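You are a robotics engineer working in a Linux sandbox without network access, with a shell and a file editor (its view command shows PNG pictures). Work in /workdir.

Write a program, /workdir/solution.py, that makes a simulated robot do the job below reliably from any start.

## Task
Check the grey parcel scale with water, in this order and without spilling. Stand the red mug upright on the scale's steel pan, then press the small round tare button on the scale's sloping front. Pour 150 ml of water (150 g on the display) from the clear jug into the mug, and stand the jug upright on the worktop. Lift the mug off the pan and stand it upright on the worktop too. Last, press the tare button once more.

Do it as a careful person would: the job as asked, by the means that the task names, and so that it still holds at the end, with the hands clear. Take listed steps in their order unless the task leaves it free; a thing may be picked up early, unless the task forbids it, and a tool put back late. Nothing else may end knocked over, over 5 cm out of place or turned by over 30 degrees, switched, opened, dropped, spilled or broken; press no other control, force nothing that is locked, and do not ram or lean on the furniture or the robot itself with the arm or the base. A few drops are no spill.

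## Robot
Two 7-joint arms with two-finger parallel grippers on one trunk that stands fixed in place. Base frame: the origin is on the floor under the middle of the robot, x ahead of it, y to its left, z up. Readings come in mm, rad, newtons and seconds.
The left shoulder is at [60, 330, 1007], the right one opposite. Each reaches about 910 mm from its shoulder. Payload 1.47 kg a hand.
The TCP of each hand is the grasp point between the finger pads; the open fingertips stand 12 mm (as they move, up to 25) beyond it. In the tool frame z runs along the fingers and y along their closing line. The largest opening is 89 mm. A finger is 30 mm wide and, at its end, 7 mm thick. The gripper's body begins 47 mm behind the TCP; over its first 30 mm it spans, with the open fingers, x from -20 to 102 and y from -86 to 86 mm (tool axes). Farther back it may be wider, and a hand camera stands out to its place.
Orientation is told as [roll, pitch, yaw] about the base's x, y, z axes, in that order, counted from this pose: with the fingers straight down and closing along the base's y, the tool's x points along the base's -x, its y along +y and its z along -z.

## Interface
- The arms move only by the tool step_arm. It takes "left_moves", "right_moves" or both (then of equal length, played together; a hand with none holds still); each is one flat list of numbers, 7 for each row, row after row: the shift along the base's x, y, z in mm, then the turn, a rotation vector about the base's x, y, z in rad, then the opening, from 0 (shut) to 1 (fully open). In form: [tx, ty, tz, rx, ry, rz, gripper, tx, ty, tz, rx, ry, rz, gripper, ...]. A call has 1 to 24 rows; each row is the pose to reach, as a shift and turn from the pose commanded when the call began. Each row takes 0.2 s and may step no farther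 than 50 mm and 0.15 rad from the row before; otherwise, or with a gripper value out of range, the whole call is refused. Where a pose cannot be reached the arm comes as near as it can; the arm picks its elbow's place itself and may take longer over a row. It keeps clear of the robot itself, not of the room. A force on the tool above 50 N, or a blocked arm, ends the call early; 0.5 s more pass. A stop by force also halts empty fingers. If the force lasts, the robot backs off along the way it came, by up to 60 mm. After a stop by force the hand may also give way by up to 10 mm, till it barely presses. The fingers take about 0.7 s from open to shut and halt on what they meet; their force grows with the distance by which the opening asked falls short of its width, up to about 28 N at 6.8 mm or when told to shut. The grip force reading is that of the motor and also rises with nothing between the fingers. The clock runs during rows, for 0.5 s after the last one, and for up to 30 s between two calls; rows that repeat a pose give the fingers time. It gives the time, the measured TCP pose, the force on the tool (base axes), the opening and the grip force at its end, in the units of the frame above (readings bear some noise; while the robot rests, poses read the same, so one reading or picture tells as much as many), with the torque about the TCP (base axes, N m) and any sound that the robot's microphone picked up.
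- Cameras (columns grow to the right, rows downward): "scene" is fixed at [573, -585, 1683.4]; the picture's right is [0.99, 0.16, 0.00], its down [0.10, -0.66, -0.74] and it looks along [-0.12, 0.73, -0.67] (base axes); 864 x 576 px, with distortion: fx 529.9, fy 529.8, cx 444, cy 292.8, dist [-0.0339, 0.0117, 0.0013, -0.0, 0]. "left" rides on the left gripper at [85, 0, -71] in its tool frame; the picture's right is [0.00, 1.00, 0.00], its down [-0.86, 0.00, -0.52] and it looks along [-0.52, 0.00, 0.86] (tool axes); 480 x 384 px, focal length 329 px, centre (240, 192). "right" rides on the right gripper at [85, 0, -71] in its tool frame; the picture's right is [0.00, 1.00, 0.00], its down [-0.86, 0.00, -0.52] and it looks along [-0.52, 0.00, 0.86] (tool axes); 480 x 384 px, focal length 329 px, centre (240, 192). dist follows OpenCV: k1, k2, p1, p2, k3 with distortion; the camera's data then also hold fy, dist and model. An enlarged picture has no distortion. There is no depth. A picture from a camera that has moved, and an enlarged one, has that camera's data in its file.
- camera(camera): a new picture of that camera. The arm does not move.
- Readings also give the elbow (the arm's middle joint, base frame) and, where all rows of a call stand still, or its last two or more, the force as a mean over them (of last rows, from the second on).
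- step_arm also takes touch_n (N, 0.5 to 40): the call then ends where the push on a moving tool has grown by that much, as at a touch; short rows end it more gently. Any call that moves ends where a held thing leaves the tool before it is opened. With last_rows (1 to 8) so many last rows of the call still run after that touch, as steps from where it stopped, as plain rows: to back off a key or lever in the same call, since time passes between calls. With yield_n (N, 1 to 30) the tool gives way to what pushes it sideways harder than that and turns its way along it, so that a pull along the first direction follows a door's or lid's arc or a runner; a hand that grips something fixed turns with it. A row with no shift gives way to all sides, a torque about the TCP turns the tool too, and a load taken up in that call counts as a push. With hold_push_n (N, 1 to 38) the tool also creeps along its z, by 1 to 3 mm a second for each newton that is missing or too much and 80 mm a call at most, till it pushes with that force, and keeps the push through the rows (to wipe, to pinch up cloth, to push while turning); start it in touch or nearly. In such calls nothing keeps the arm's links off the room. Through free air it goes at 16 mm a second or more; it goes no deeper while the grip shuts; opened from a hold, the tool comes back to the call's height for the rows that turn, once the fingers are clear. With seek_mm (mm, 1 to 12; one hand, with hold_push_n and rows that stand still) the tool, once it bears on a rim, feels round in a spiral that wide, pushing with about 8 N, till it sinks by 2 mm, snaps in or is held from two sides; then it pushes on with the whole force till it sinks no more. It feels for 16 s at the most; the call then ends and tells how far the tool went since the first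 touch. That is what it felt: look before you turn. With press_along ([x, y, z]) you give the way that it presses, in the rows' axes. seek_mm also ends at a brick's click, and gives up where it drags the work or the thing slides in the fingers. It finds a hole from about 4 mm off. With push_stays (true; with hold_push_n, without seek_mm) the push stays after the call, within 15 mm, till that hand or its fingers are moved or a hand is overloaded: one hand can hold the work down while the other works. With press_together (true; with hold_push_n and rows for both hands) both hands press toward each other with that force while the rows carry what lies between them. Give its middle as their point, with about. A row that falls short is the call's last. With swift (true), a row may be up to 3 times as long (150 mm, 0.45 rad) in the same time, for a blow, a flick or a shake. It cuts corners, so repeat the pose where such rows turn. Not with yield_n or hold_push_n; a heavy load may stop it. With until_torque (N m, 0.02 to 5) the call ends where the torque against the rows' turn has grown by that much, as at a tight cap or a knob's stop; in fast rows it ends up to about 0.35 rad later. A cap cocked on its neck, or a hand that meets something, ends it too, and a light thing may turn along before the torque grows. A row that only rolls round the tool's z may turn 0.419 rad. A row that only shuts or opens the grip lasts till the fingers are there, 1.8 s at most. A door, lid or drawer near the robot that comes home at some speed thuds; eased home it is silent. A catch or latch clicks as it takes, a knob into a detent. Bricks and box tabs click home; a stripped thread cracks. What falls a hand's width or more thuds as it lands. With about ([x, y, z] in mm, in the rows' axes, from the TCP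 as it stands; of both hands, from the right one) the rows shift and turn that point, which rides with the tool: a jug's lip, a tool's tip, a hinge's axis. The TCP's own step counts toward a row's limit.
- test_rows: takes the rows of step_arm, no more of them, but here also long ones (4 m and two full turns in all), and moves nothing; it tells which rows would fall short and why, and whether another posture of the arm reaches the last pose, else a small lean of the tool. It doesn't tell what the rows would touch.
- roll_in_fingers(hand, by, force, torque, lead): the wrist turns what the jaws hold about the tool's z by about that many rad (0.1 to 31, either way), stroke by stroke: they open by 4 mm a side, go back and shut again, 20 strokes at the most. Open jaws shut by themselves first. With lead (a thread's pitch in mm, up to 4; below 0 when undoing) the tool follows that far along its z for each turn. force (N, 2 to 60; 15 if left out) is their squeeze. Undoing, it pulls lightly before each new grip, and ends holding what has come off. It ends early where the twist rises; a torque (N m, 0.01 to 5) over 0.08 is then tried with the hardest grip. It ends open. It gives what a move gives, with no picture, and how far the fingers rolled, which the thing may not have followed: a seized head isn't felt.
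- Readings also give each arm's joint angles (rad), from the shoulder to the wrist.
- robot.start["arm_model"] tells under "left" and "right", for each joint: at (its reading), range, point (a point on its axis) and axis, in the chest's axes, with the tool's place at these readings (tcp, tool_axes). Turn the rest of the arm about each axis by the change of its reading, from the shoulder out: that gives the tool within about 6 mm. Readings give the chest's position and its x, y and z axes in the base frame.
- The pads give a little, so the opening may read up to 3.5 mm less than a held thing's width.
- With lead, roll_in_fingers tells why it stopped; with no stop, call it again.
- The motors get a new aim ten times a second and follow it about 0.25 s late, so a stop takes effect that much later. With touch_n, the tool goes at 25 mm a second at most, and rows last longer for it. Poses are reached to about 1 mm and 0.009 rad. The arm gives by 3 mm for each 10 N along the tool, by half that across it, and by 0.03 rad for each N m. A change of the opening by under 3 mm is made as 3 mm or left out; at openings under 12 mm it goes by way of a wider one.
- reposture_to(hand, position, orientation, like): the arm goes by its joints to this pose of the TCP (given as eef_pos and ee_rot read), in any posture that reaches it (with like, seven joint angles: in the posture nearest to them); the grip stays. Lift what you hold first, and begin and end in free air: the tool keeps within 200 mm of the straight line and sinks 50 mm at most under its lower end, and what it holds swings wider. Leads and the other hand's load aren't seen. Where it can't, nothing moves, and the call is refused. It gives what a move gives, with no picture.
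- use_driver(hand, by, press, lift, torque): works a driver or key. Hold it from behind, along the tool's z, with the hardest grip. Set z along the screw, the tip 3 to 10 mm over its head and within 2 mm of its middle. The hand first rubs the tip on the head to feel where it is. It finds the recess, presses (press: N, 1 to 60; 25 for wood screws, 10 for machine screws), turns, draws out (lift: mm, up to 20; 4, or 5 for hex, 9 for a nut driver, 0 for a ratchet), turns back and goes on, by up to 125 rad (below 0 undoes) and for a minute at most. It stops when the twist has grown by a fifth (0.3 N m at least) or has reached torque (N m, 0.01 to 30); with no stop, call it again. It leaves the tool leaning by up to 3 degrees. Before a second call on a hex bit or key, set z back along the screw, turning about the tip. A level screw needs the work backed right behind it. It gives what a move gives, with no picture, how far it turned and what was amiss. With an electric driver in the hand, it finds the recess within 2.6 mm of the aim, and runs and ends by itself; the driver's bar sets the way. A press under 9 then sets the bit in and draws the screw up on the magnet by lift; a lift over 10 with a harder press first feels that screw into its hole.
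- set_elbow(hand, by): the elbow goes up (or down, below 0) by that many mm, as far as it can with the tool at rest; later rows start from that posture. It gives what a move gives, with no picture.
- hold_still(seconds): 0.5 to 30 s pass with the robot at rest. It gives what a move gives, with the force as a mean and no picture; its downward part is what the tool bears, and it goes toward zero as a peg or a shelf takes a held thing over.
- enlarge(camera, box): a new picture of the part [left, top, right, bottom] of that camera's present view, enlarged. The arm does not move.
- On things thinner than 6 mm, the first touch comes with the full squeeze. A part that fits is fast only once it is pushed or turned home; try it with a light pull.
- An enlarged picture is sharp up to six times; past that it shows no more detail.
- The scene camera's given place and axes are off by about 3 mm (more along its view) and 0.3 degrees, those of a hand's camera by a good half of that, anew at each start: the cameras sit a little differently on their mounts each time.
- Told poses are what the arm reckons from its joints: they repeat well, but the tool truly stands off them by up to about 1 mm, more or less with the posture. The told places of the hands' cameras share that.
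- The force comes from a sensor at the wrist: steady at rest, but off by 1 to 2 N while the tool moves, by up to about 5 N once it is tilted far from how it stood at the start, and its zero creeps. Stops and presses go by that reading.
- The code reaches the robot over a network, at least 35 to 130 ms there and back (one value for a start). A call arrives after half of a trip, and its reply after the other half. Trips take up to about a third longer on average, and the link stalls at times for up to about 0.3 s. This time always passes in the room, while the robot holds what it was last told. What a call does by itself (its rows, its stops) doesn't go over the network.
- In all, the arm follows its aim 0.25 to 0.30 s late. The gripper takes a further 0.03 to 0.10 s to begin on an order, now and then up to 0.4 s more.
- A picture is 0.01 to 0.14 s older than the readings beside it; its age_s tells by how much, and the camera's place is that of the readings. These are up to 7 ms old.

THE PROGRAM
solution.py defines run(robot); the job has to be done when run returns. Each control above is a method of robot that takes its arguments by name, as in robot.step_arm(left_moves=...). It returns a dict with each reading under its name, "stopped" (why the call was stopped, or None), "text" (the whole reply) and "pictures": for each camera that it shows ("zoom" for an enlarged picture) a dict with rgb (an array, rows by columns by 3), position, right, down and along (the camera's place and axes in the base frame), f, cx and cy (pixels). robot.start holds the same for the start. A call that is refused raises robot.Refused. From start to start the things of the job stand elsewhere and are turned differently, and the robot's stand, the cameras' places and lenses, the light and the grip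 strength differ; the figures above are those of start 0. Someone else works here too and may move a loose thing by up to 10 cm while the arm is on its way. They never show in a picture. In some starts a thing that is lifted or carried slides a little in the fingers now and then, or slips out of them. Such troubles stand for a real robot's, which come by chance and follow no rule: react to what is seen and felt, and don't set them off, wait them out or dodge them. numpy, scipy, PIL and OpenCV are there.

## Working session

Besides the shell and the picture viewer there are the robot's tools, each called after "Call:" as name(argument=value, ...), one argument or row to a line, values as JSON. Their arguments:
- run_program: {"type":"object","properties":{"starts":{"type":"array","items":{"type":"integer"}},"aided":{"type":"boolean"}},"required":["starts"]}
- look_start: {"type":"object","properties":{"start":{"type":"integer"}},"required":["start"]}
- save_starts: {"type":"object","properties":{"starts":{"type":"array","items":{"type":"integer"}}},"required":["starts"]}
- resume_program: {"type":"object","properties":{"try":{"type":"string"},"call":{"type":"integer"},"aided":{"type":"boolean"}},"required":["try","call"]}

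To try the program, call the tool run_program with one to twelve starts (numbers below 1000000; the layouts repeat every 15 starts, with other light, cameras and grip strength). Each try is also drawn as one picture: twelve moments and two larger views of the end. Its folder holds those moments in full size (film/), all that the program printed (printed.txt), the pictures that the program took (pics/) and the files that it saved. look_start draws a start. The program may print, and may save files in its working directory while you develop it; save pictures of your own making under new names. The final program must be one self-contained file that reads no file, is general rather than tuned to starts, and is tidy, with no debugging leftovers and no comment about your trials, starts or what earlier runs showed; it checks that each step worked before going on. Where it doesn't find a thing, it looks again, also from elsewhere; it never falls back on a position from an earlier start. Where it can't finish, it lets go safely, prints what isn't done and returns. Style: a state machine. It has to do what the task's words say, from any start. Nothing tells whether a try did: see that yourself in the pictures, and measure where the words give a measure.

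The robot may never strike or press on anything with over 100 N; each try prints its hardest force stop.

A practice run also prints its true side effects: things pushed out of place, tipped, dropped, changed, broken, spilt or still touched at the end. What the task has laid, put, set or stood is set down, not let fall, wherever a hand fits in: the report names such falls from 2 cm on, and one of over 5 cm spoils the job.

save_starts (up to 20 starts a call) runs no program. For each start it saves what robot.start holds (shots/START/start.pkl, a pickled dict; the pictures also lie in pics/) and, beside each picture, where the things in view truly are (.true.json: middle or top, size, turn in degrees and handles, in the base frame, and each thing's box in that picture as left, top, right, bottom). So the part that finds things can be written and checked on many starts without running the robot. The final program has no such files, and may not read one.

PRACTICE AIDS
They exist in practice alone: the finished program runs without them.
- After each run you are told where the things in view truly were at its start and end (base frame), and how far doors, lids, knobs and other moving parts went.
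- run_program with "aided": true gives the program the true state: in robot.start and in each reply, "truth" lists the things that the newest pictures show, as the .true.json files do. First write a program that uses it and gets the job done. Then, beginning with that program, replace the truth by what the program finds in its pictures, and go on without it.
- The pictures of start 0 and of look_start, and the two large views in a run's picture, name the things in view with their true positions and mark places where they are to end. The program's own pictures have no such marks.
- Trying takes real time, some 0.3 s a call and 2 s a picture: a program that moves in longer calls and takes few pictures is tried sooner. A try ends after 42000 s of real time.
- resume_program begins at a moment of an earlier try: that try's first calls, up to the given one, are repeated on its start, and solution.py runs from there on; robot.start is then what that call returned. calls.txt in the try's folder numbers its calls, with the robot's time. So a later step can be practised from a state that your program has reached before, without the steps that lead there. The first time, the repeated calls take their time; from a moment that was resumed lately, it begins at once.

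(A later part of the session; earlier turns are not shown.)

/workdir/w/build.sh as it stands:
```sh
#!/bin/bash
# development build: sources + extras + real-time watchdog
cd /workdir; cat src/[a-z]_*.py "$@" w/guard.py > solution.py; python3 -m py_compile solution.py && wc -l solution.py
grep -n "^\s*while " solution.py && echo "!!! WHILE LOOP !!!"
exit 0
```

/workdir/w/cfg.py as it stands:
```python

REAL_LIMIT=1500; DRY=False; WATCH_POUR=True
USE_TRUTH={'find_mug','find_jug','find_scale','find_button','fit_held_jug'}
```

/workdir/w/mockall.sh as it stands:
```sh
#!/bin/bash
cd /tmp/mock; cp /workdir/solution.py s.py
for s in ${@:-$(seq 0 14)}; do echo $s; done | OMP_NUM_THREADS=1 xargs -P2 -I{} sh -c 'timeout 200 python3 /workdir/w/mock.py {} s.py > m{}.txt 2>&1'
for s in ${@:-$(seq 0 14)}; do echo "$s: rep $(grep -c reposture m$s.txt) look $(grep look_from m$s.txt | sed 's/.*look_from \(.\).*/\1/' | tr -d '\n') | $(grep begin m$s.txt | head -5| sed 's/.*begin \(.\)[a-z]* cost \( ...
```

```bash
cd /workdir; cat src/f_view.py src/g_display.py src/i_eyes.py; sed -n 1,250p src/j_job.py
```

```text
# ---------------------------------------------------------------- pictures

class View:
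    """A picture, its camera's place and lens, and the balls of the robot that may stand in its way."""

    def __init__(self, picture, camera=None, blinds=np.zeros((0, 4))):
        self.camera, self.rgb, self.blinds = camera, picture["rgb"], blinds
        self.place = pose(np.column_stack([picture["right"], picture["down"], picture["along"]]), picture["position"])
        self.focal = np.array([picture["f"], picture.get("fy", picture["f"])])
        self.centre = np.array([picture["cx"], picture["cy"]])
        self.distortion = picture.get("dist")
        self.size = np.array(self.rgb.shape[1::-1])
        self.layers = {}

    @property
    def eye(self):
        return self.place[:3, 3]

    def project(self, points):
        """Pixels of points in the base frame; what lies behind the camera lands far outside the picture."""
        p = (points - self.eye) @ self.place[:3, :3]
        xy = np.where(p[..., 2:] > 20, np.clip(p[..., :2] / np.maximum(p[..., 2:], 20), -2, 2), -2)
        if self.distortion is not None:
            k1, k2, p1, p2, k3 = self.distortion
            r2 = (xy ** 2).sum(-1, keepdims=True)
            xy = xy * (1 + r2 * (k1 + r2 * (k2 + r2 * k3)) + 2 * (xy @ [p2, p1])[..., None]) + r2 * [p2, p1]
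        return xy * self.focal + self.centre

    def ray(self, pixel):
        xy = (np.asarray(pixel, float) - self.centre) / self.focal
        if self.distortion is not None:
            xy = cv2.undistortPoints(xy.reshape(1, 1, 2), np.eye(3), np.asarray(self.distortion)).ravel()
        return unit(self.place[:3, :3] @ [*xy, 1])

    def pixels_per_mm(self, point):
        return self.focal[0] / max((point - self.eye) @ self.place[:3, 2], 20)

    def contains(self, pixels, margin=0):
        return np.all((pixels > margin) & (pixels < self.size - margin), -1)

    def sees(self, points, spare=0):
        """Which of the points lie in the picture, with no part of the robot before them."""
        rays, centres = points - self.eye, self.blinds[:, :3] - self.eye
        along = np.clip(rays @ centres.T / (rays ** 2).sum(1, keepdims=True), 0, 1)
        passing = np.linalg.norm(along[..., None] * rays[:, None] - centres, axis=-1)
        return self.contains(self.project(points), 3) & np.all(passing > self.blinds[:, 3] + spare, 1)

    def layer(self, kind, blur=0):
        """The picture's brightness (as a logarithm), redness (0 to 1) or green channel, blurred by so many pixels."""
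        blur = round(blur, 1)
        if (kind, blur) not in self.layers:
            r, g, b = np.moveaxis(self.rgb.astype(np.float32), -1, 0)
            if blur:
                layer = cv2.GaussianBlur(self.layer(kind), (0, 0), blur)
            elif kind == "brightness":
                layer = np.log((r + g + b) / 3 + 25)
            elif kind == "redness":
                layer = np.clip(((r - np.maximum(g, b)) / (r + 12) - 0.42) / 0.16, 0, 1)
            else:
                layer = g
            self.layers[kind, blur] = layer
        return self.layers[kind, blur]

    def sample(self, kind, pixels, blur=0):
        grid = (pixels - 0.5).astype(np.float32).reshape(-1, pixels.shape[-2], 2)
        values = cv2.remap(self.layer(kind, blur), grid, None, cv2.INTER_LINEAR, borderMode=cv2.BORDER_REPLICATE)
        return values.reshape(pixels.shape[:-1])

    def flatten(self, kind, origin, across, down, half_size, step):
        """A layer as it would look from square in front of the plane through origin."""
        u, v = (np.arange(-half, half + step / 2, step) for half in half_size)
        return self.sample(kind, self.project(origin + u[None, :, None] * across + v[:, None, None] * down))


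# ---------------------------------------------------------------- reading the display

GLYPH_NAMES = "0123456789g"
GLYPH_ART = (
    "  +###+  |  .###   |  +###+  |  ++##+  |    +##+ | ####### |  .###+. |.+#++#++.| .+###+. |  +##+.  | .+##+++.",
    " +#####+ | +####   | ####### | +###### |   .###+ |.####### | +###### |+#######+| ###+### | ######+ | ###+###+",
    " ##. .## |+#+###   |.##. .##.|.##. .##.|   +###+ |.##      | ##+ .#+.|   ...##.|.##. .##.|.##. +## |.##.  ##+",
    ".##   ##.|.. +##   |...   ##.|...   ##.|  .#++#+ |.##      |.##      |     +#+ |.##   ##.|+##   ##.|.##   +#+",
    "+##   ##+|   +##   |     .##.|     +## | .## +#+ |.##+##+. |+#+.+++  |    .##  | ##+ +## |+##   ##+|+##   +#+",
    "+##   ##+|   +##   |    .##+ |   +###. | +#. +#+ |.#######.|+######+ |    ##.  | .#####. |.##. .##+|.##   ##+",
    "+##   ##+|   +##   |   +##+  |   +###+ |.#+  ##+ |.++. .##+|+##. .##.|   .##   | ##++### | +######+|.##. .##+",
    "+##   ##+|   +##   |  +##+   |     .##+|##...##+.|      +#+|+##   ##+|   ##+   |+##   ##+|  +++.+#+| +######+",
    ".##   ##.|   +##   | +##.    |.+.   ##+|#########| ..   +#+|.##   ##+|  .##.   |+#+   +#+|      ##.|  .++.+#+",
    " ##. .## |   +##   |.##+     |+##. .##+|+++++###+|+##. .##+| ##+ .##.|  +##    |+##   ##+|.+#. +## | .+.  ##.",
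    " +#####+ |+#######+|+#######+| #######.|     +#+ |.####### | +###### |  +#+    |.###+###.| ######+ | +##++## ",
    "  +###.  |+#######+|+#######+|  +###+. |     +#+ | .+###+  |  .+##+  |  +#+    | .+###+. | .+###.  |  +###+  ",
)
GLYPHS = np.array([[" .+#".index(c) for row in GLYPH_ART for c in row.split("|")[k]] for k in range(len(GLYPH_NAMES))])
GLYPHS = unit(GLYPHS - GLYPHS.mean(1, keepdims=True))


def glyphs_in(lit, step):
    """The signs in a mask of lit pixels (step mm each), as (sign, middle's column, middle's row) in mm."""
    found = []
    for x, y, width, height, area in cv2.connectedComponentsWithStats(lit.astype(np.uint8))[2][1:]:
        if 2 < height * step < 7 and 4 < width * step < 19 and area > 0.7 * width * height:
            found.append(("-", (x + width / 2) * step, (y + height / 2) * step))
        if not 14 < height * step < 28 or width > 3.3 * height:
            continue
        joined = max(1, round(width / height / 0.77))
        for middle in x + width * (np.arange(joined) + 0.5) / joined:
            cell = cv2.getRectSubPix(lit.astype(np.float32), (round(0.75 * height), int(height)),
                                     (middle - 0.5, y + height / 2 - 0.5))
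            cell = cv2.resize(cell, (9, 12), interpolation=cv2.INTER_AREA).ravel()
            likeness = GLYPHS @ unit(cell - cell.mean() + 1e-6)
            second, best = np.sort(likeness)[-2:]
            sure = best > 0.72 and best - second > 0.03
            found.append((GLYPH_NAMES[likeness.argmax()] if sure else "?", middle * step, (y + height / 2) * step))
    return found


def read_display(view, scale):
    """The grams on the display, or None."""
    step = 0.4
    face = view.flatten("green", apply(scale, WINDOW), scale[:3, 0], -scale[:3, 2], (85, 36), step)
    for threshold in (175, 205, 145, 230, 115):
        signs = glyphs_in(face > threshold, step)
        for _, column, row in (sign for sign in signs if sign[0] == "g"):
            before = sorted((u, sign) for sign, u, v in signs if -85 < u - column < -10 and -11 < v - row < 4)
            text = "".join(sign for _, sign in before)
            spacing = np.diff([u for u, _ in before] + [column])
            if re.fullmatch(r"0|-?[1-9]\d*", text) and spacing[-1] < 31 and np.all(spacing[:-1] < 22):
                return int(text)
    return None


# ---------------------------------------------------------------- the cameras

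class Eyes:
    """Chooses cameras and takes their pictures. The scene camera's place is corrected by what a hand's camera saw."""

    def __init__(self, rig):
        self.rig = rig
        self.scene_error = np.zeros(3)

    def wrap_picture(self, camera, picture):
        balls = [self.rig.balls(hand) for hand in HANDS if hand != camera]
        if camera in HANDS:
            balls.append(carry_balls(self.rig.tool(camera), finger_balls(self.rig.width(camera))))
        view = View(picture, camera, np.vstack(balls))
        if camera == "scene":
            view.place = shift(-self.scene_error) @ view.place
        return view

    def outlook(self, camera):
        """What a camera would have in view just now; no picture is taken."""
        view = self.wrap_picture(camera, self.rig.robot.start["pictures"][camera])
        if camera in HANDS:
            view.place = self.rig.tool(camera) @ CAMERA_MOUNT
        return view

    def picture(self, camera, middle=None, radius=0):
        """A new picture, enlarged on the ball round middle."""
        view = self.outlook(camera)
        part = 1 if middle is None else max(2 * radius * view.pixels_per_mm(middle) / view.size[1], 1 / 6)
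        if part > 0.8:
            return self.wrap_picture(camera, self.rig.robot.camera(camera=camera)["pictures"][camera])
        size = np.ceil(view.size * part)
        corner = np.clip(np.round(view.project(middle) - size / 2), 0, view.size - size)
        reply = self.rig.robot.enlarge(camera=camera, box=[int(v) for v in (*corner, *(corner + size))])
        return self.wrap_picture(camera, reply["pictures"]["zoom"])

    def pictures(self, points, radius, least=0.4, cameras=CAMERAS):
        """Pictures from the cameras that see enough of the points, best first, each taken only when asked for."""
        middle = points.mean(0)
        shares = {camera: self.outlook(camera).sees(points, spare=-8).mean() for camera in cameras}
        near = {camera: min(self.outlook(camera).pixels_per_mm(middle), 1.0) for camera in cameras}
        for camera in sorted(cameras, key=lambda c: -shares[c] ** 2 * near[c]):
            if shares[camera] >= least:
                yield self.picture(camera, middle, radius)

    def grams(self, camera, scale):
        return read_display(self.picture(camera, apply(scale, WINDOW), 65), scale)


# ---------------------------------------------------------------- the job

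RIMS = {"mug": circle(MUG_RADIUS, MUG_HEIGHT, 24), "jug": circle(JUG_RADIUS, JUG_HEIGHT, 24)}
TEXT_POINTS = WINDOW + np.array([[x, 0, z] for x in (-50, -17, 17, 50) for z in (-16, 16)])
EMPTY_JUG_GRAMS = 890
WATER_HELD = ((0, 25, 75, 145, 235, 330, 440, 550, 790, 1160), (89, 86, 83, 80, 77, 74, 71, 68, 62, 50))  # ml at tilts
ML_PER_DEGREE = 30
TOLERANCE = 5


class Job:
    """The steps of the job. Each state does its step, checks it and returns the name of the next state."""

    def __init__(self, robot):
        self.rig = Rig(robot)
        self.eyes = Eyes(self.rig)
        self.scale = None
        self.worktop = min(self.rig.tool(hand)[2, 3] for hand in HANDS) - 70    # till it is seen, the hands keep high
        self.things = {}                    # poses of the mug and the jug as last seen standing
        self.mug_home = None                # where the mug stood on the worktop
        self.parked = set()
        self.way = None                     # the way that a hand is on
        self.retreat = None                 # how that hand gets clear, while it is close to something
        self.load = None                    # name of what it holds
        self.trail = []                     # the poses through which it has carried that
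        self.unladen = 0.0                  # its force reading without the load
        self.water = 0.0                    # ml in the jug, by its weight
        self.held = None                    # the jug's pose in the tool's frame, as last seen
        self.display_camera = None
        self.poured = False

    # ------------------------------------------------ planning and moving

    def room(self, hand, swept=()):
        others = np.vstack([self.rig.balls(other(hand)), *swept]) + [0, 0, 0, 15]
        return Room(self.scale, self.worktop, self.things, others)

    def ranked(self, hand, ways, room=None):
        return rank_ways(self.rig.arms[hand], hand, room or self.room(hand), ways, self.rig.joints(hand))

    def go_to(self, hand, ways, room=None):
        """Goes to the beginning of the first of the ranked ways that can be reached, and returns that way."""
        arm, room = self.rig.arms[hand], room or self.room(hand)
        for way in ways[:4]:
            def will_do(q, caution=1.0):
                return np.abs(q - way.posture).max() < 0.8 and bool(rank_ways(arm, hand, room, [way], q, True, caution))

            self.parked.discard(hand)
            try:
                self.rig.go_to_posture(hand, room, way.posture, will_do)
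            except NoWay:
                continue
            if will_do(self.rig.joints(hand), 0.3):
                return way
        raise NoWay(f"no way for the {hand} arm")

    def park(self, hand):
        if hand not in self.parked:
            self.go_to(hand, self.ranked(hand, rest_ways(self.rig.arms[hand])))
            self.parked.add(hand)

    def hands_by_nearness(self, point):
        return sorted(HANDS, key=lambda hand: np.linalg.norm(self.rig.arms[hand].shoulder - point))

    def begin(self, plan, purpose):
        """Puts one hand at the beginning of the best way that plan(hand) gives, with the other hand out of its way."""
        for hand in self.hands_by_nearness(self.scale[:3, 3]):
            self.park(other(hand))
            try:
                self.way = self.go_to(hand, plan(hand))
            except NoWay:
                continue
            self.rig.grip(hand, self.way.opening)
            return self.way
        raise Trouble(f"neither arm has a way to {purpose}")

    def draw_back(self):
        self.rig.move(self.way.hand, [self.retreat @ self.rig.aim[self.way.hand]], mm=15)
        self.retreat = None

    # ------------------------------------------------ looking

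    def look_from(self, points, toward, distances, skip, cone=40, swept=()):
        """Takes a free hand to where its camera sees the points, and returns the hand."""
        busy = self.way.hand if self.load else None
        for hand in (hand for hand in self.hands_by_nearness(points.mean(0)) if hand != busy):
            if not busy:
                self.park(other(hand))
            room = self.room(hand, swept)
            try:
                self.go_to(hand, self.ranked(hand, look_ways(room, points, toward, distances, skip, cone), room), room)
            except NoWay:
                continue
            self.rig.grip(hand, FULL_OPENING)
            return hand
        return None

    def vantages(self, point):
        """Directions from which to look at a thing: steeply from the robot's side, then from its left and right."""
        back = bearing(-point)
        return [apply(turn(Z, back + swing) @ turn(Y, -height), X) for swing, height in ((0, 62), (70, 55), (-70, 55))]

    def glance(self, name, cameras=CAMERAS, least=0.4):
        """Where the thing stands, by the cameras as they are; None if none of them finds it."""
        guess = self.things[name]
        for view in self.eyes.pictures(apply(guess, RIMS[name]), 210, least, cameras):
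            seen = (find_mug if name == "mug" else find_jug)(view, guess, self.scale, self.worktop)
            if seen is not None:
                self.things[name] = seen
                return seen
        return None

    def inspect(self, name):
        """Where the thing stands, by a close look with a hand's camera; further looks come from elsewhere."""
        rim = apply(self.things[name], RIMS[name][::3] * [1.9, 1.9, 1])
        for toward, distances in zip(self.vantages(rim.mean(0)), ((300, 380), (380, 460), (380, 460))):
            hand = self.look_from(rim, toward, distances, (name,), cone=30)
            if hand and self.glance(name, (hand,)) is not None:
                return self.things[name]
        if self.glance(name) is None:
            raise Trouble(f"the {name} isn't seen standing anywhere")
        return self.things[name]

    def find(self, name):
        seen = self.glance(name)
        return self.inspect(name) if seen is None else seen

    def search(self, finder, what):
        """Searches whole pictures: the scene camera's, then the hands' from several places."""
        found = finder(self.eyes.picture("scene"))
        for hand, (ahead, swing) in itertools.product(HANDS, ((520, 0), (620, 45), (620, -45))):
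            if found is not None:
                break
            spot = np.array([[ahead, self.rig.arms[hand].shoulder[1] / 2, self.rig.arms[hand].shoulder[2]]])
            looker = self.look_from(spot, apply(turn(Z, 180 + swing) @ turn(Y, -55), X), (520, 620), ("unseen",))
            found = finder(self.eyes.picture(looker)) if looker else None
        if found is None:
            raise Trouble(f"the {what} isn't found")
        return found

    def refresh_scale(self):
        for view in self.eyes.pictures(apply(self.scale, PAN_CORNERS), 330, 0.5, ("scene",)):
            seen = find_scale(view, self.scale, self.worktop)
            self.scale = self.scale if seen is None else seen

    def find_display_camera(self, swept=()):
        """A camera that reads the display past the arm's balls in swept, and the reading."""
        text, front = apply(self.scale, TEXT_POINTS), -self.scale[:3, 1]
        for camera in CAMERAS:
            view = self.eyes.outlook(camera)
            view.blinds = np.vstack([view.blinds, *swept])
            steady = not (self.load and camera == self.way.hand)
            if steady and unit(view.eye - text.mean(0)) @ front > 0.35 and view.sees(text, spare=12).all():
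                grams = self.eyes.grams(camera, self.scale)
                if grams is not None:
                    return camera, grams
        for swing, rise, cone in ((0, 0.3, 55), (40, 0.6, 40), (-40, 0.6, 40)):
            toward = apply(turn(Z, swing), front) + rise * Z
            hand = self.look_from(text, toward, (450, 600, 750, 900), ("display", "post", "wall"), cone, swept)
            grams = self.eyes.grams(hand, self.scale) if hand else None
            if grams is not None:
                return hand, grams
        raise Trouble("the display can't be read")

    def mug_is_on_pan(self):
        return bool(np.all(np.abs(apply(inv(self.scale), self.things["mug"][:3, 3])) < [125, 85, 25]))

    # ------------------------------------------------ taking and setting down

    def close_in(self, name, stages):
        """Brings the open fingers round the thing, with a look before each stage and before they shut."""
        way, planned = self.way, self.things[name]
        take = way.take
        for distance in (*stages, None):
            seen = self.glance(name, least=0.25)
            if seen is not None:
                turned = wrap(heading_of(seen) - heading_of(planned)) if name == "jug" else 0
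                better = shift(seen[:3, 3] - planned[:3, 3]) @ turn(Z, turned, planned[:3, 3]) @ way.take
                if np.linalg.norm(better[:3, 3] - take[:3, 3]) > (12 if distance else 8) or abs(turned) > 10:
                    raise Trouble(f"the {name} has been moved")
                take = better if distance is not None else take
            if distance is not None:
                self.retreat = shift(-(STAND_OFF - distance) * take[:3, 2])
                self.rig.move(way.hand, [back_off(take, distance)], mm=8, touch_n=4)
        return take

    def pick_up(self, name, stages, widths, least_weight):
        hand = self.way.hand
        self.unladen = self.rig.borne(hand)
        take = self.close_in(name, stages)
        self.rig.grip(hand, 0)
        if not widths[0] < self.rig.width(hand) < widths[1]:
            raise Trouble(f"the fingers have missed the {name}")
        self.load, self.trail = name, [take]
        del self.things[name]
        self.carry([raised(take, 15), *self.way.legs["lift"].poses[name == "jug":]], mm=10, degrees=2)
        weight = self.rig.borne(hand) - self.unladen
        if weight < least_weight:
            raise Trouble(f"the {name} has not come up with the hand")
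        return weight

    def carry(self, poses, **pace):
        self.trail += poses
        self.rig.move(self.way.hand, poses, **pace)
        if not self.holds():
            raise Trouble(f"the {self.load} has slipped out of the fingers")

    def holds(self):
        return self.rig.width(self.way.hand) > (1.0 if self.way.opening < HANDLE_OPENING else 8)

    def carry_back(self, to):
        """Goes back along the trail, as far as its pose number to."""
        here = self.rig.aim[self.way.hand]
        apart = [np.linalg.norm(d) + 300 * np.linalg.norm(w) for d, w in (step_between(here, T) for T in self.trail)]
        back = self.trail[to:max(int(np.argmin(apart)), to) + 1][::-1]
        self.rig.move(self.way.hand, back, mm=18, degrees=3)
        self.trail = self.trail[:to + 1]

    def lower(self, deepest):
        """Lowers the load until its ground bears some of it; deepest is as far as the tool may go."""
        hand = self.way.hand
        hanging = self.rig.borne(hand)
        for _ in range(5):
            if not self.rig.follow(hand, [deepest], mm=2.5, touch_n=3):
                break
            self.rig.step(hand, [raised(self.rig.aim[hand], -1)])
            if self.rig.borne(hand) < hanging - 0.9:
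                return
        raise Trouble(f"the {self.load} has found no ground")

    def set_down_mug(self, put):
        self.rig.move(self.way.hand, [raised(put, 24)], mm=10)
        self.lower(raised(put, -20))
        self.release(put @ self.way.held)

    def set_down_jug(self):
        """The jug hangs spout down in the fingers: its front edge lands first, and it is rolled flat over that edge."""
        hand, take = self.way.hand, self.trail[0]
        jug = take @ self.way.held
        self.carry_back(2)
        self.rig.move(hand, [raised(take, 55)], mm=10, degrees=2)
        self.lower(raised(take, -15))
        touch = self.rig.aim[hand]
        height = touch[2, 3] - take[2, 3] + HANDLE_BAR[2]
        reach = HANDLE_BAR[0] + JUG_FOOT_RADIUS
        back = reach - np.sqrt(max(reach ** 2 + HANDLE_BAR[2] ** 2 - height ** 2, 0))
        flat = shift(np.clip(back, 0, 45) * jug[:3, 0]) @ take
        for _ in range(4):
            stopped = self.rig.follow(hand, [raised(flat, -3)], mm=2.5, touch_n=8)
            if not stopped or self.rig.borne(hand) - self.unladen < -3:
```

```bash
cd /workdir; sed -n 250,500p src/j_job.py; cat w/shadow.py w/mock.py w/dev.py w/tools.py w/mont.py
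```

```text
            if not stopped or self.rig.borne(hand) - self.unladen < -3:
                break
        self.release(flat @ self.way.held)

    def release(self, standing_pose):
        hand = self.way.hand
        self.things[self.load], self.load = standing_pose, None
        self.rig.grip(hand, self.way.opening)
        self.retreat = shift(-STAND_OFF * self.rig.aim[hand][:3, 2])
        self.draw_back()

    def let_go(self):
        """After a trouble: stands what is held where it was taken from, and gets the hand clear."""
        if self.load and self.holds():
            try:
                if self.load == "jug":
                    self.set_down_jug()
                else:
                    self.carry_back(2)
                    self.set_down_mug(self.trail[0])
            except Trouble as trouble:
                print(f"while setting the {self.load} down: {trouble}")
        if self.load:
            self.release(self.trail[0] @ self.way.held)
        if self.retreat is not None:
            self.rig.grip(self.way.hand, self.way.opening)
            self.draw_back()

    # ------------------------------------------------ the states

    def survey(self):
        for hand in HANDS:
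            self.park(hand)
        mug = self.things["mug"] = self.search(lambda view: find_mug(view, None, None, None), "mug")
        self.scale = self.search(lambda view: find_scale(view, None, mug[2, 3]), "scale")
        self.worktop = self.scale[2, 3] - PAN_HEIGHT
        jug_space = apply(self.scale, [0, -330, JUG_HEIGHT - PAN_HEIGHT])
        jug = find_jug(self.eyes.picture("scene", jug_space, 300), None, self.scale, self.worktop)
        self.things["jug"] = standing(jug_space - JUG_HEIGHT * Z, 0) if jug is None else jug
        from_afar = self.glance("mug", ("scene",))
        mug = self.inspect("mug")
        if from_afar is not None and np.linalg.norm(from_afar[:3, 3] - mug[:3, 3]) < 18:
            self.eyes.scene_error += from_afar[:3, 3] - mug[:3, 3]
        self.worktop, self.mug_home = mug[2, 3], mug[:3, 3]
        self.refresh_scale()
        self.inspect("jug")
        return "take_mug"

    def mug_spots(self):
        """Places for the mug's foot, with their ground and cost: on the pan, or after the pouring on the worktop."""
        if not self.poured:
            return [(apply(self.scale, [r, b, 0]), "scale", cost) for r, b, cost in ((0, -40, 0), (60, -50, 0.6))]
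        home = apply(inv(self.scale), self.mug_home)
        places = ((home[:2], 0), ((home[0], -320), 0.3), ((home[0] - 60, -300), 0.6), ((150, -310), 0.8))
        return [(apply(self.scale, [*place, -PAN_HEIGHT]), "worktop", cost) for place, cost in places]

    def take_mug(self):
        mug = self.find("mug")
        if self.mug_is_on_pan() != self.poured:
            return "tare"
        if not self.poured:
            self.mug_home = mug[:3, 3]

        def plan(hand):
            arm, room = self.rig.arms[hand], self.room(hand)
            holds = self.ranked(hand, mug_taking(arm, room), room)
            for some in (holds[:12], holds[12:30], holds[30:70]):
                ways = self.ranked(hand, [w for hold in some for w in mug_carrying(arm, room, hold, self.mug_spots())])
                if ways:
                    return ways
            return []

        way = self.begin(plan, "carry the mug")
        self.pick_up("mug", (50, 0), (70, 85) if way.opening == FULL_OPENING else (1, 14), 1.5)
        return "stand_mug"

    def stand_mug(self):
        self.carry(self.way.legs["carry"].poses, mm=20, degrees=4)
        self.set_down_mug(self.way.put)
        self.find("mug")
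        if self.mug_is_on_pan() == self.poured:
            raise Trouble("the mug doesn't stand where it should")
        return "tare"

    def tare(self):
        self.refresh_scale()
        way = self.begin(lambda hand: self.ranked(hand, press_ways(self.scale)), "press the button")
        button, normal, press = apply(self.scale, BUTTON), self.scale[:3, :3] @ SLOPE, way.press
        for view in self.eyes.pictures(button[None], 45, 1):
            seen = find_button(view, self.scale)
            if seen is not None:
                press = shift(seen - button) @ press
                break
        self.rig.grip(way.hand, 0)
        self.retreat = shift(90 * normal)
        self.rig.move(way.hand, [shift(15 * normal) @ press], mm=18, touch_n=8)
        for force in (6, 8, 10, 12):
            stopped = self.rig.follow(way.hand, [shift(-20 * normal) @ press], mm=2, touch_n=force)
            if not stopped or "click" in self.rig.reading["text"]:
                break
        self.draw_back()
        grams = self.find_display_camera()[1]
        if grams != 0:
            raise Trouble(f"the display shows {grams} g after the press")
        return "clear" if self.poured else "take_jug"

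    def take_jug(self):
        self.find("mug")
        if not self.mug_is_on_pan():
            return "take_mug"
        self.inspect("jug")
        self.begin(lambda hand: self.ranked(hand, pour_ways(self.rig.arms[hand], self.room(hand))), "pour")
        weight = self.pick_up("jug", (55, 0), (11, 28), 6)
        self.water = weight / 9.81e-3 - EMPTY_JUG_GRAMS
        return "aim"

    def see_held_jug(self):
        """Finds how the jug sits in the fingers, with the free hand's camera if the others don't show it."""
        hand = self.way.hand
        tool = self.rig.tool(hand)
        rim = apply(tool @ self.held, RIMS["jug"])
        for toward in (None, *self.vantages(rim.mean(0))):
            if toward is not None and not self.look_from(rim[::3], toward, (400, 520, 650), ("mug",), 50,
                                                         [carry_balls(tool @ self.held, JUG_BALLS[:24])]):
                continue
            views = list(self.eyes.pictures(rim, 110, 0.5, ("scene", other(hand))))
            jug = fit_held_jug(views, tool @ self.way.held, tool @ self.held)
            if jug is not None:
                self.held = inv(tool) @ jug
                return
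        raise Trouble("the jug's spout isn't seen")

    def pouring_tool(self, tilt, spare=0):
        return pouring_jug(self.things["mug"], self.way.heading, tilt, spare) @ inv(self.held)

    def brimming_tilt(self):
        return float(np.interp(self.water, *WATER_HELD))

    def aim(self):
        hand = self.way.hand
        self.carry(self.way.legs["carry"].poses, mm=18, degrees=3)
        self.held = self.way.held @ turn(Y, -6, HANDLE_BAR)
        self.glance("mug")
        if not self.mug_is_on_pan():
            raise Trouble("the mug has left the pan")
        self.carry([self.pouring_tool(tilt, 25) for tilt in (46, 52)], mm=10, degrees=2)
        self.see_held_jug()
        poses = [self.pouring_tool(tilt, 10) for tilt in (55, 60)] + [self.pouring_tool(t) for t in (70, 80, 90)]
        tools, links = self.rig.arms[hand].balls(self.rig.arms[hand].track(poses, self.rig.joints(hand)))
        self.display_camera, _ = self.find_display_camera([*links, *carry_balls(tools @ self.held, JUG_BALLS)])
        self.carry([self.pouring_tool(min(61, self.brimming_tilt() - 12), 8)], mm=10, degrees=2)
        self.see_held_jug()
        return "pour"

    def grams(self):
        for _ in range(4):
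            grams = self.eyes.grams(self.display_camera, self.scale)
            if grams is not None:
                return grams
        raise Trouble("the display can't be read")

    def tilt_to(self, tilt, degrees=3.0):
        now = lean_of(self.rig.aim[self.way.hand] @ self.held)
        tilts = np.linspace(now, tilt, int(abs(tilt - now) / degrees) + 2)[1:]
        if self.rig.step(self.way.hand, [self.pouring_tool(t) for t in tilts]):
            raise Trouble("the arm can't tilt the jug")

    def pour(self):
        tilt = self.brimming_tilt() - 1
        try:
            for _ in range(4):
                grams = self.grams()
                if grams >= TARGET_GRAMS - TOLERANCE:
                    break
                tilt = self.let_run(tilt, grams) - 2
                self.tilt_to(tilt - 12, 4)
                self.rig.wait(0.5)
        finally:
            self.tilt_to(55)
        grams = self.grams()
        if grams < TARGET_GRAMS - 2 * TOLERANCE:
            raise Trouble(f"only {grams} g are in the mug")
        self.poured = True
        print(f"{grams} g poured")
        return "stand_jug"

    def let_run(self, tilt, grams):
        """Tilts on until the water that is on its way makes up the rest, ever more slowly. Returns the last tilt."""
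        self.tilt_to(tilt)
        first, readings = grams, [(self.rig.reading["time"] - 1, grams)]
        for _ in range(60):
            readings.append((self.rig.reading["time"], self.grams()))
            (then, before), (now, grams) = readings[-3:][0], readings[-1]
            flow = (grams - before) / (now - then)
            if grams + flow * 0.9 >= TARGET_GRAMS - 2:
                break
            if tilt > min(self.brimming_tilt() + 12 + (grams - first) / 20, POUR_END + 5):
                raise Trouble("the water doesn't reach the mug")
            wanted = np.clip((TARGET_GRAMS - grams) / 2.8, 6, 25)
            tilt += np.clip(0.8 * flow / ML_PER_DEGREE + 0.06 * (wanted - flow), -1.5, 1.2)
            self.tilt_to(tilt)
        return tilt

    def stand_jug(self):
        self.set_down_jug()
        self.find("jug")
        return "take_mug"

    def clear(self):
        for hand in HANDS:
            self.park(hand)
        self.find("jug")
        self.find("mug")
        return "take_mug" if self.mug_is_on_pan() else "done"


# For each state: what is left undone if it fails for good, and the state that tries it again.
STATES = {
    "survey": ("finding the mug, the jug and the scale", "survey"),
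    "take_mug": ("taking the mug", "take_mug"),
    "stand_mug": ("standing the mug in its place", "take_mug"),
    "tare": ("pressing the tare button", "tare"),
    "take_jug": ("taking the jug", "take_jug"),
    "aim": ("bringing the jug over the mug", "take_jug"),
    "pour": ("pouring 150 g", "take_jug"),
    "stand_jug": ("standing the jug on the worktop", "take_mug"),
    "clear": ("the last look at the mug and the jug", "clear"),
}
MOST_STEPS, MOST_TROUBLES = 60, 5


def run(robot):
    job, state, troubles = Job(robot), "survey", collections.Counter()
    for _ in range(MOST_STEPS):
        try:
            state = getattr(job, state)()
        except Trouble as trouble:
            print(f"{STATES[state][0]}: {trouble}")
            troubles[state] += 1
            try:
                job.let_go()
            except Trouble as further:
                print(f"getting the hand clear: {further}")
            if troubles[state] >= MOST_TROUBLES:
                break
            state = STATES[state][1]
        if state == "done":
            print("The scale is checked.")
            return
    print(f"Not done: {STATES[state][0]}, and the steps after it.")


# ================= development only: logging, saved views, truth in place of the finders
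import pickle, time as _time, traceback
from scipy.optimize import least_squares
np.set_printoptions(precision=1,suppress=True,linewidth=220)
TRUTH={}; FRESH={}; COUNT=[0]; JOB=[None]; T0=_time.time()
def dirv(deg): a=np.radians(deg); return np.array([np.cos(a),np.sin(a),0])
class Spy:
    def __init__(s,robot): s.r=robot; s.start=robot.start; s.Refused=robot.Refused; s.note(robot.start); s.t=0
    def note(s,r):
        FRESH.clear()
        for t in r.get('truth',[]): TRUTH[t['name']]=t; FRESH[t['name']]=t
    def __getattr__(s,n):
        def call(**k):
            try: r=getattr(s.r,n)(**k)
            except s.Refused as e: log('REFUSED',n,e); raise
            if n in('camera','enlarge'): s.note(r)
            if r.get('stopped'): log('  stop:',r['stopped'][:90])
            for l in r['text'].split('\n'):
                if l.startswith('heard'): log('  ',l)
            if n=='reposture_to':
                d=np.abs(np.subtract(r[k['hand']+'_joint angles'],k['like'])).max(); log('  reposture',k['hand'],'off by %.2f'%d)
            return r
        return call
def log(*a): print('[%6.1f|%4.0f]'%(JOB[0].rig.reading['time'] if JOB[0] else 0,_time.time()-T0),*a,flush=True)
def true_scale():
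    if 'parcel scale pan' in TRUTH: p=TRUTH['parcel scale pan']; return standing(p['top'],p['yaw'])
def true_thing(name,src=None):
    t=(TRUTH if src is None else src).get({'mug':'mug','jug':'water jug'}[name])
    if t is None: return None
    return standing(np.array(t['centre'])-{'mug':19,'jug':24}[name]*dirv(t['yaw'])-[0,0,{'mug':47.3,'jug':105}[name]],t['yaw'])
def true_held(guess):
    j=TRUTH['water jug']
    def res(x):
        T=pose(rotation(x[:3])@guess[:3,:3],guess[:3,3]+x[3:])
        return np.r_[apply(T,[24,0,105])-j['centre'],apply(T,[104.5,0,134])-j['handles'][0],lean_of(T)-j['tilt'],wrap(bearing(T[:3,0])-j['yaw'])*np.cos(np.radians(j['tilt']))]
    x=least_squares(res,np.zeros(6)+1e-3).x; return pose(rotation(x[:3])@guess[:3,:3],guess[:3,3]+x[3:])
def pack(v):
    d=dict(v.__dict__); d['layers']={}; d['rgb']=cv2.imencode('.png',v.rgb)[1]; return d
def shadow(name,truth):
    real=globals().get(name)
    def f(view,*args):
        views=view if isinstance(view,list) else [view]
        try: t=truth(view,*args) if TRUTH else None
        except Exception: t=None
        COUNT[0]+=1
        pickle.dump(dict(name=name,views=[pack(v) for v in views],args=args,truth=t,fresh=dict(FRESH),scene_error=JOB[0].eyes.scene_error.copy()),open(f'v{COUNT[0]:03d}_{name}.pkl','wb'))
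        c=_time.process_time(); got=t if name in USE_TRUTH else real(view,*args); c=_time.process_time()-c
        msg='None' if got is None else str(got if np.ndim(got)<2 else got[:3,3])+(' %.0f'%heading_of(got) if np.ndim(got)==2 else '')
        if got is not None and t is not None and name not in USE_TRUTH:
            P={'fit_held_jug':LIP}.get(name,np.zeros(3))
            msg+=' ERR '+(str(got-t) if np.ndim(got)<2 else str(apply(got,P)-apply(t,P))+' %.1f deg'%np.degrees(np.linalg.norm(step_between(got,t)[1])))
        if name=='fit_held_jug' and got is not None:
            D=inv(args[0])@got; msg+=f' tilt {lean_of(got):.1f} in hand {np.degrees(cv2.Rodrigues(D[:3,:3])[0].ravel())} bar {apply(D,HANDLE_BAR)-HANDLE_BAR}'
        log(f'  v{COUNT[0]}',name,[v.camera for v in views],msg,'%.1fs'%c)
        return got
    globals()[name]=f
shadow('find_mug',lambda v,*a:true_thing('mug'))
shadow('find_jug',lambda v,*a:true_thing('jug'))
shadow('find_scale',lambda v,*a:true_scale())
shadow('find_button',lambda v,S:np.array(TRUTH['parcel scale tare button']['handles'][0]))
shadow('fit_held_jug',lambda vs,nom,g:true_held(g) if vs else None)
_read=read_display
def read_display(view,scale):
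    g=_read(view,scale); COUNT[0]+=1
    pickle.dump(dict(name='read_display',views=[pack(view)],args=(scale,),truth=g),open(f'v{COUNT[0]:03d}_read_display.pkl','wb'))
    j=JOB[0]; extra=''
    if j.load=='jug' and j.held is not None: extra='tilt %.2f  Fz %.1f'%(lean_of(j.rig.tool(j.way.hand)@j.held),j.rig.read(j.way.hand,'contact_force')[2])
    log(f'  v{COUNT[0]} display',view.camera,g,extra); return g
def traced(name,after=None):
    inner=getattr(Job,name)
    def f(self,*a,**k):
        JOB[0]=self; c=_time.process_time()
        if name in STATES: log('==',name)
        r=inner(self,*a,**k)
        if after: log('  ',name,after(self,r,a),'cpu %.0f'%(_time.process_time()-c))
        return r
    setattr(Job,name,f)
for _n in STATES: traced(_n)
traced('begin',lambda j,w,a:f"{w.hand} cost {w.cost:.1f} open {w.opening} pitch {90-lean_of(j.rig.aim[w.hand]@turn(X,180)):.0f} heading {getattr(w,'heading',0):.0f} q {j.rig.joints(w.hand)}")
traced('pick_up',lambda j,r,a:f"weight {r:.1f} width {j.rig.width(j.way.hand)}")
traced('look_from',lambda j,r,a:r)
traced('lower',lambda j,r,a:f"{j.rig.aim[j.way.hand][2,3]-a[0][2,3]:.1f} over deepest, F {j.rig.read(j.way.hand,'contact_force')}")
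_release=Job.release
def _rel(self,p): log('   release F',self.rig.read(self.way.hand,'contact_force'),'unladen %.1f'%self.unladen,'dz %.1f'%(self.rig.aim[self.way.hand][2,3]-self.trail[0][2,3])); _release(self,p)
Job.release=_rel
if DRY:
    def _dry(self):
        log('== dry pour; water %.0f'%self.water); self.tilt_to(55); self.poured=True; return 'stand_jug'
    Job.pour=_dry
elif WATCH_POUR:
    _tilt=Job.tilt_to; N=[0]
    def _t(self,tilt,degrees=3.0):
        _tilt(self,tilt,degrees); N[0]+=1
        if N[0]%4==0 and tilt>66:
            tool=self.rig.tool(self.way.hand); lip=apply(tool@self.held,LIP)
            v=self.eyes.picture('scene',lip,90); cv2.imwrite(f'pour_{N[0]:02d}.png',v.rgb[:,:,::-1])
            if 'water jug' in FRESH:
                J=true_held(tool@self.held); log('   true tilt %.1f'%lean_of(J),'lip off (jug heading axes)',apply(turn(Z,-self.way.heading),apply(J,LIP)-apply(self.things['mug'],MUG_HEIGHT*Z)),'water %.0f'%self.water)
    Job.tilt_to=_t
_job_run=run
def run(robot): return _job_run(Spy(robot))
# kinematic stand-in for the robot: checks that a build runs to its end before it goes to the simulator
import sys,pickle,json,numpy as np,time,types
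sys.path.insert(0,'/workdir/w'); from tools import true,dirv
ns={}; exec(compile(open(sys.argv[2] if len(sys.argv)>2 else '/workdir/solution.py').read(),'solution.py','exec'),ns); N=types.SimpleNamespace(**ns)
ns['pickle']=types.SimpleNamespace(dump=lambda *a:0); ns['pack']=lambda v:0; ns['open']=lambda *a:0
ns['USE_TRUTH']={'find_mug','find_jug','find_scale','find_button','fit_held_jug'}
s=int(sys.argv[1]); st=pickle.load(open(f'/workdir/shots/{s}/start.pkl','rb')); T=true(s)
Rot=N.Rotation; FD=N.FINGERS_DOWN
class Mock:
    class Refused(Exception): pass
    def __init__(m):
        m.start=st; m.r=dict(st,stopped=None,text=''); m.arms={h:N.Arm(st,h) for h in N.HANDS}; m.held=None; m.tare=0; m.water=0; m.onset=75; m.gap=(999,0)
        p=T['parcel scale pan']; m.S=N.standing([*p['top'][:2],1015],p['yaw'])
        m.P={n:N.standing(np.array(T[k]['centre'])-o*dirv(T[k]['yaw'])-[0,0,z],T[k]['yaw']) for n,k,o,z in(('mug','mug',19,47.3),('jug','water jug',24,105))}
        st['truth']=m.truth()
    def truth(m):
        d=lambda k,P,c,h:dict(name=k,centre=N.apply(P,c),yaw=N.bearing(P[:3,0]),tilt=N.lean_of(P),handles=[N.apply(P,h)])
        return [d('mug',m.P['mug'],[19,0,47.3],[54,0,55]),d('water jug',m.P['jug'],[24,0,105],[104.5,0,134]),dict(name='parcel scale pan',top=m.S[:3,3],yaw=N.heading_of(m.S)),dict(name='parcel scale tare button',handles=[N.apply(m.S,N.BUTTON)])]
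    def gross(m): return (300+m.water)*(abs(m.P['mug'][2,3]-1015)<8)
    def set(m,h,q,dt):
        P=m.arms[h].forward(q)[0][0]; m.r['time']+=dt
        m.r[h+'_joint angles']=list(np.ravel(q)); m.r[h+'_eef_pos']=list(P[:3,3]); m.r[h+'_ee_rot']=list(Rot.from_matrix(P[:3,:3]@FD).as_euler('xyz')); F=0
        if m.held and m.held[0]==h:
            n=m.held[1]; m.P[n]=P@m.held[2]; l=N.apply(N.inv(m.S),m.P[n][:3,3]); ground=1015 if abs(l[0])<150 and abs(l[1])<112 else 910
            F=-{'mug':3,'jug':12}[n]+3*max(0,ground-m.P[n][2,3])
        elif m.r[h+'_gripper_width']<1:
            d=N.apply(N.inv(m.S),N.apply(P,[0,0,25]))-N.BUTTON
            if np.linalg.norm(d)<25: F=max(0,-3*(d@N.SLOPE))
        m.r[h+'_contact_force']=[0,0,F]; m.flow(dt); return P,F
    def flow(m,dt):
        for _ in range(10): m.water+=dt/10*2.2*max(0,N.lean_of(m.P['jug'])-m.onset-m.water/30)**1.8
    def fresh(m): m.r=dict(m.r,stopped=None,text='')
    def reposture_to(m,hand,position,orientation,like): m.fresh(); m.set(hand,np.array(like),2); return m.r
    def hold_still(m,seconds): m.fresh(); m.r['time']+=seconds+.5; m.flow(seconds+.5); return m.r
    def camera(m,camera):
        p=dict(st['pictures'][camera]); m.flow(.1)
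        if camera!='scene': C=m.arms[camera].forward(np.array(m.r[camera+'_joint angles']))[0][0]@N.CAMERA_MOUNT; p.update(position=C[:3,3],right=C[:3,0],down=C[:3,1],along=C[:3,2])
        return dict(stopped=None,text='',pictures={camera:p,'zoom':p},truth=m.truth())
    def enlarge(m,camera,box): return m.camera(camera)
    def step_arm(m,touch_n=50,**k):
        m.fresh()
        for h in N.HANDS:
            if h+'_moves' in k:
                q=np.array([m.r[h+'_joint angles']]); P0=m.arms[h].forward(q)[0][0]; rows=np.reshape(k[h+'_moves'],(-1,7)); assert len(rows)<=24; F0=m.r[h+'_contact_force'][2]
                d=np.diff(np.vstack([np.zeros(7),rows]),axis=0); assert np.linalg.norm(d[:,:3],axis=1).max()<=50 and np.linalg.norm(d[:,3:6],axis=1).max()<=.155,d
                for r in rows:
                    q,miss=m.arms[h].solve(N.pose(N.rotation(r[3:6])@P0[:3,:3],P0[:3,3]+r[:3]),q,6); P,F=m.set(h,q,.2)
                    if miss[0]>3: m.r['text']='out of reach'; break
                    if F-F0>touch_n:
                        m.r['stopped']='touch'
                        if not m.held: m.tare=m.gross(); m.r['text']='heard: click'
                        break
                m.r['time']+=.5; m.flow(.5)
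                if r[6]>0: m.r[h+'_gripper_width']=89*r[6]; m.held=None if m.held and m.held[0]==h else m.held
                elif not m.held:
                    w=0
                    for n,c,rad,wd in(('mug',[0,0,80],48,78),('jug',N.HANDLE_BAR,10,17)):
                        dd=np.linalg.norm(N.apply(m.P[n],c)-P[:3,3])
                        if dd<rad: m.held=(h,n,N.inv(P)@m.P[n]); w=4 if n=='mug' and dd>25 else wd
                    m.r[h+'_gripper_width']=w
        return m.r
M=Mock(); ns['_read']=lambda v,S:int(5*round((M.gross()-M.tare)/5))
t=time.time(); ns['run'](M); print('mock ended after %.0f s, robot time %.0f'%(time.time()-t,M.r['time']))
import sys,glob,json,pickle,time
sys.path.insert(0,'/workdir/w')
from mont import mont
import tools
from tools import load,true,dirv,rect
src=''.join(open(f).read() for f in sorted(glob.glob('/workdir/src/[a-z]_*.py')))
exec(compile(src,'SRC','exec'))
def start(s): return pickle.load(open(f'/workdir/shots/{s}/start.pkl','rb'))
def true_poses(T):
    out={}
    if 'parcel scale pan' in T: p=T['parcel scale pan']; out['scale']=standing(p['top'],p['yaw'])
    if 'mug' in T: m=T['mug']; out['mug']=standing(np.array(m['centre'])-19*dirv(m['yaw'])-[0,0,47.3],m['yaw'])
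    if 'water jug' in T: j=T['water jug']; out['jug']=standing(np.array(j['centre'])-24*dirv(j['yaw'])-[0,0,105],j['yaw'])
    return out
import json,cv2,numpy as np,sys,pickle,glob
sys.path.insert(0,'/workdir/w')
from lib0 import *
from mont import mont
def load(f):
    f=f[:-4] if f.endswith('.png') else f
    c=json.load(open(f+'.json'))
    for k in ('position','right','down','along'): c[k]=np.array(c[k])
    c['rgb']=cv2.imread(f+'.png')[:,:,::-1].copy(); return c
def rect(c,o,u,v,ur,vr,s=2,grid=20):
    U,V=np.meshgrid(np.arange(ur[0],ur[1],1/s),np.arange(vr[1],vr[0],-1/s))
    P=np.array(o)+U[...,None]*np.array(u)+V[...,None]*np.array(v)
    uv=project(c,P.reshape(-1,3)).reshape(*U.shape,2).astype(np.float32)-0.5
    im=cv2.remap(c['rgb'][:,:,::-1].copy(),uv[...,0],uv[...,1],cv2.INTER_CUBIC)
    if grid:
        ov=im.copy()
        for a in range(int(np.ceil(ur[0]/grid))*grid,int(ur[1]),grid):
            x=int(round((a-ur[0])*s)); cv2.line(ov,(x,0),(x,im.shape[0]),(0,255,255),1); cv2.putText(im,str(a),(x+1,10),0,.33,(0,255,255)); cv2.putText(ov,str(a),(x+1,10),0,.33,(0,255,255))
        for a in range(int(np.ceil(vr[0]/grid))*grid,int(vr[1]),grid):
            y=int(round((vr[1]-a)*s)); cv2.line(ov,(0,y),(im.shape[1],y),(0,255,255),1); cv2.putText(im,str(a),(1,y-1),0,.33,(0,255,255)); cv2.putText(ov,str(a),(1,y-1),0,.33,(0,255,255))
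        im=cv2.addWeighted(im,.7,ov,.3,0)
    return im
def true(s):
    T={}
    for c in ['left','right','scene']:
        for t in json.load(open(f'/workdir/shots/{s}/pics/000_{c}.true.json'))['things']: T[t['name']]=t
    return T
def dirv(deg): a=np.radians(deg); return np.array([np.cos(a),np.sin(a),0])
Z=np.array([0,0,1.])
def scale_frame(s):
    p=true(s)['parcel scale pan']; r=dirv(p['yaw']); return np.array(p['top']),r,np.cross(Z,r)
import sys,cv2,numpy as np
def mont(files,out,cols=2,scale=1.0):
    ims=[cv2.imread(f) if isinstance(f,str) else f for f in files]
    h=max(i.shape[0] for i in ims);w=max(i.shape[1] for i in ims)
    rows=(len(ims)+cols-1)//cols
    M=np.zeros((rows*h,cols*w,3),np.uint8)
    for k,i in enumerate(ims):
        M[(k//cols)*h:(k//cols)*h+i.shape[0],(k%cols)*w:(k%cols)*w+i.shape[1]]=i
    if scale!=1: M=cv2.resize(M,None,fx=scale,fy=scale,interpolation=cv2.INTER_AREA if scale<1 else cv2.INTER_CUBIC)
    cv2.imwrite(out,M)
if __name__=='__main__':
    mont(sys.argv[4:],sys.argv[1],int(sys.argv[2]),float(sys.argv[3]))
```

```bash
cd /workdir; mkdir -p /tmp/mock; w/build.sh w/cfg.py w/shadow.py; time w/mockall.sh 14 3; grep -v "display\|  v[0-9]" /tmp/mock/m14.txt | head -40
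```

```text
1548 solution.py
14: rep 1 look rl | l3.7o36p60  | pressing the tare button: neither arm has a way to press the button;Not done: pressing the tare button, and the steps after it.; 7 s, robot time 49;
3: rep 2 look rll | l3.1o89p72 l4.6o89p87 l3.9o48p15 l3.4o89p72 l4.5o89p87  | 145 g poured;OK; 16 s, robot time 187;
[   0.0|   0] == survey
[  10.3|   1]    look_from right cpu 0
[  17.3|   1]    look_from left cpu 1
[  17.3|   1] == take_mug
[  17.3|   3]   reposture left off by 0.00
[  21.9|   3]    begin left cost 3.7 open 36 pitch 60 heading -75 q [ 0.6  0.4  0.4  1.4 -0.6  1.1  0.9] cpu 2
[  30.9|   3]    pick_up weight 3.0 width 4.0 cpu 0
[  30.9|   3] == stand_mug
[  38.1|   3]   stop: touch
[  42.7|   3]    lower 16.3 over deepest, F [0.  0.  8.2] cpu 0
[  42.7|   3]    release F [0.  0.  8.2] unladen -0.0 dz 101.6
[  45.7|   3] == tare
pressing the tare button: neither arm has a way to press the button
[  48.8|   4] == tare
pressing the tare button: neither arm has a way to press the button
[  48.8|   5] == tare
pressing the tare button: neither arm has a way to press the button
[  48.8|   5] == tare
pressing the tare button: neither arm has a way to press the button
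[  48.8|   6] == tare
pressing the tare button: neither arm has a way to press the button
Not done: pressing the tare button, and the steps after it.
mock ended after 7 s, robot time 49
real	0m16.818s
user	0m22.313s
sys	0m1.157s
```

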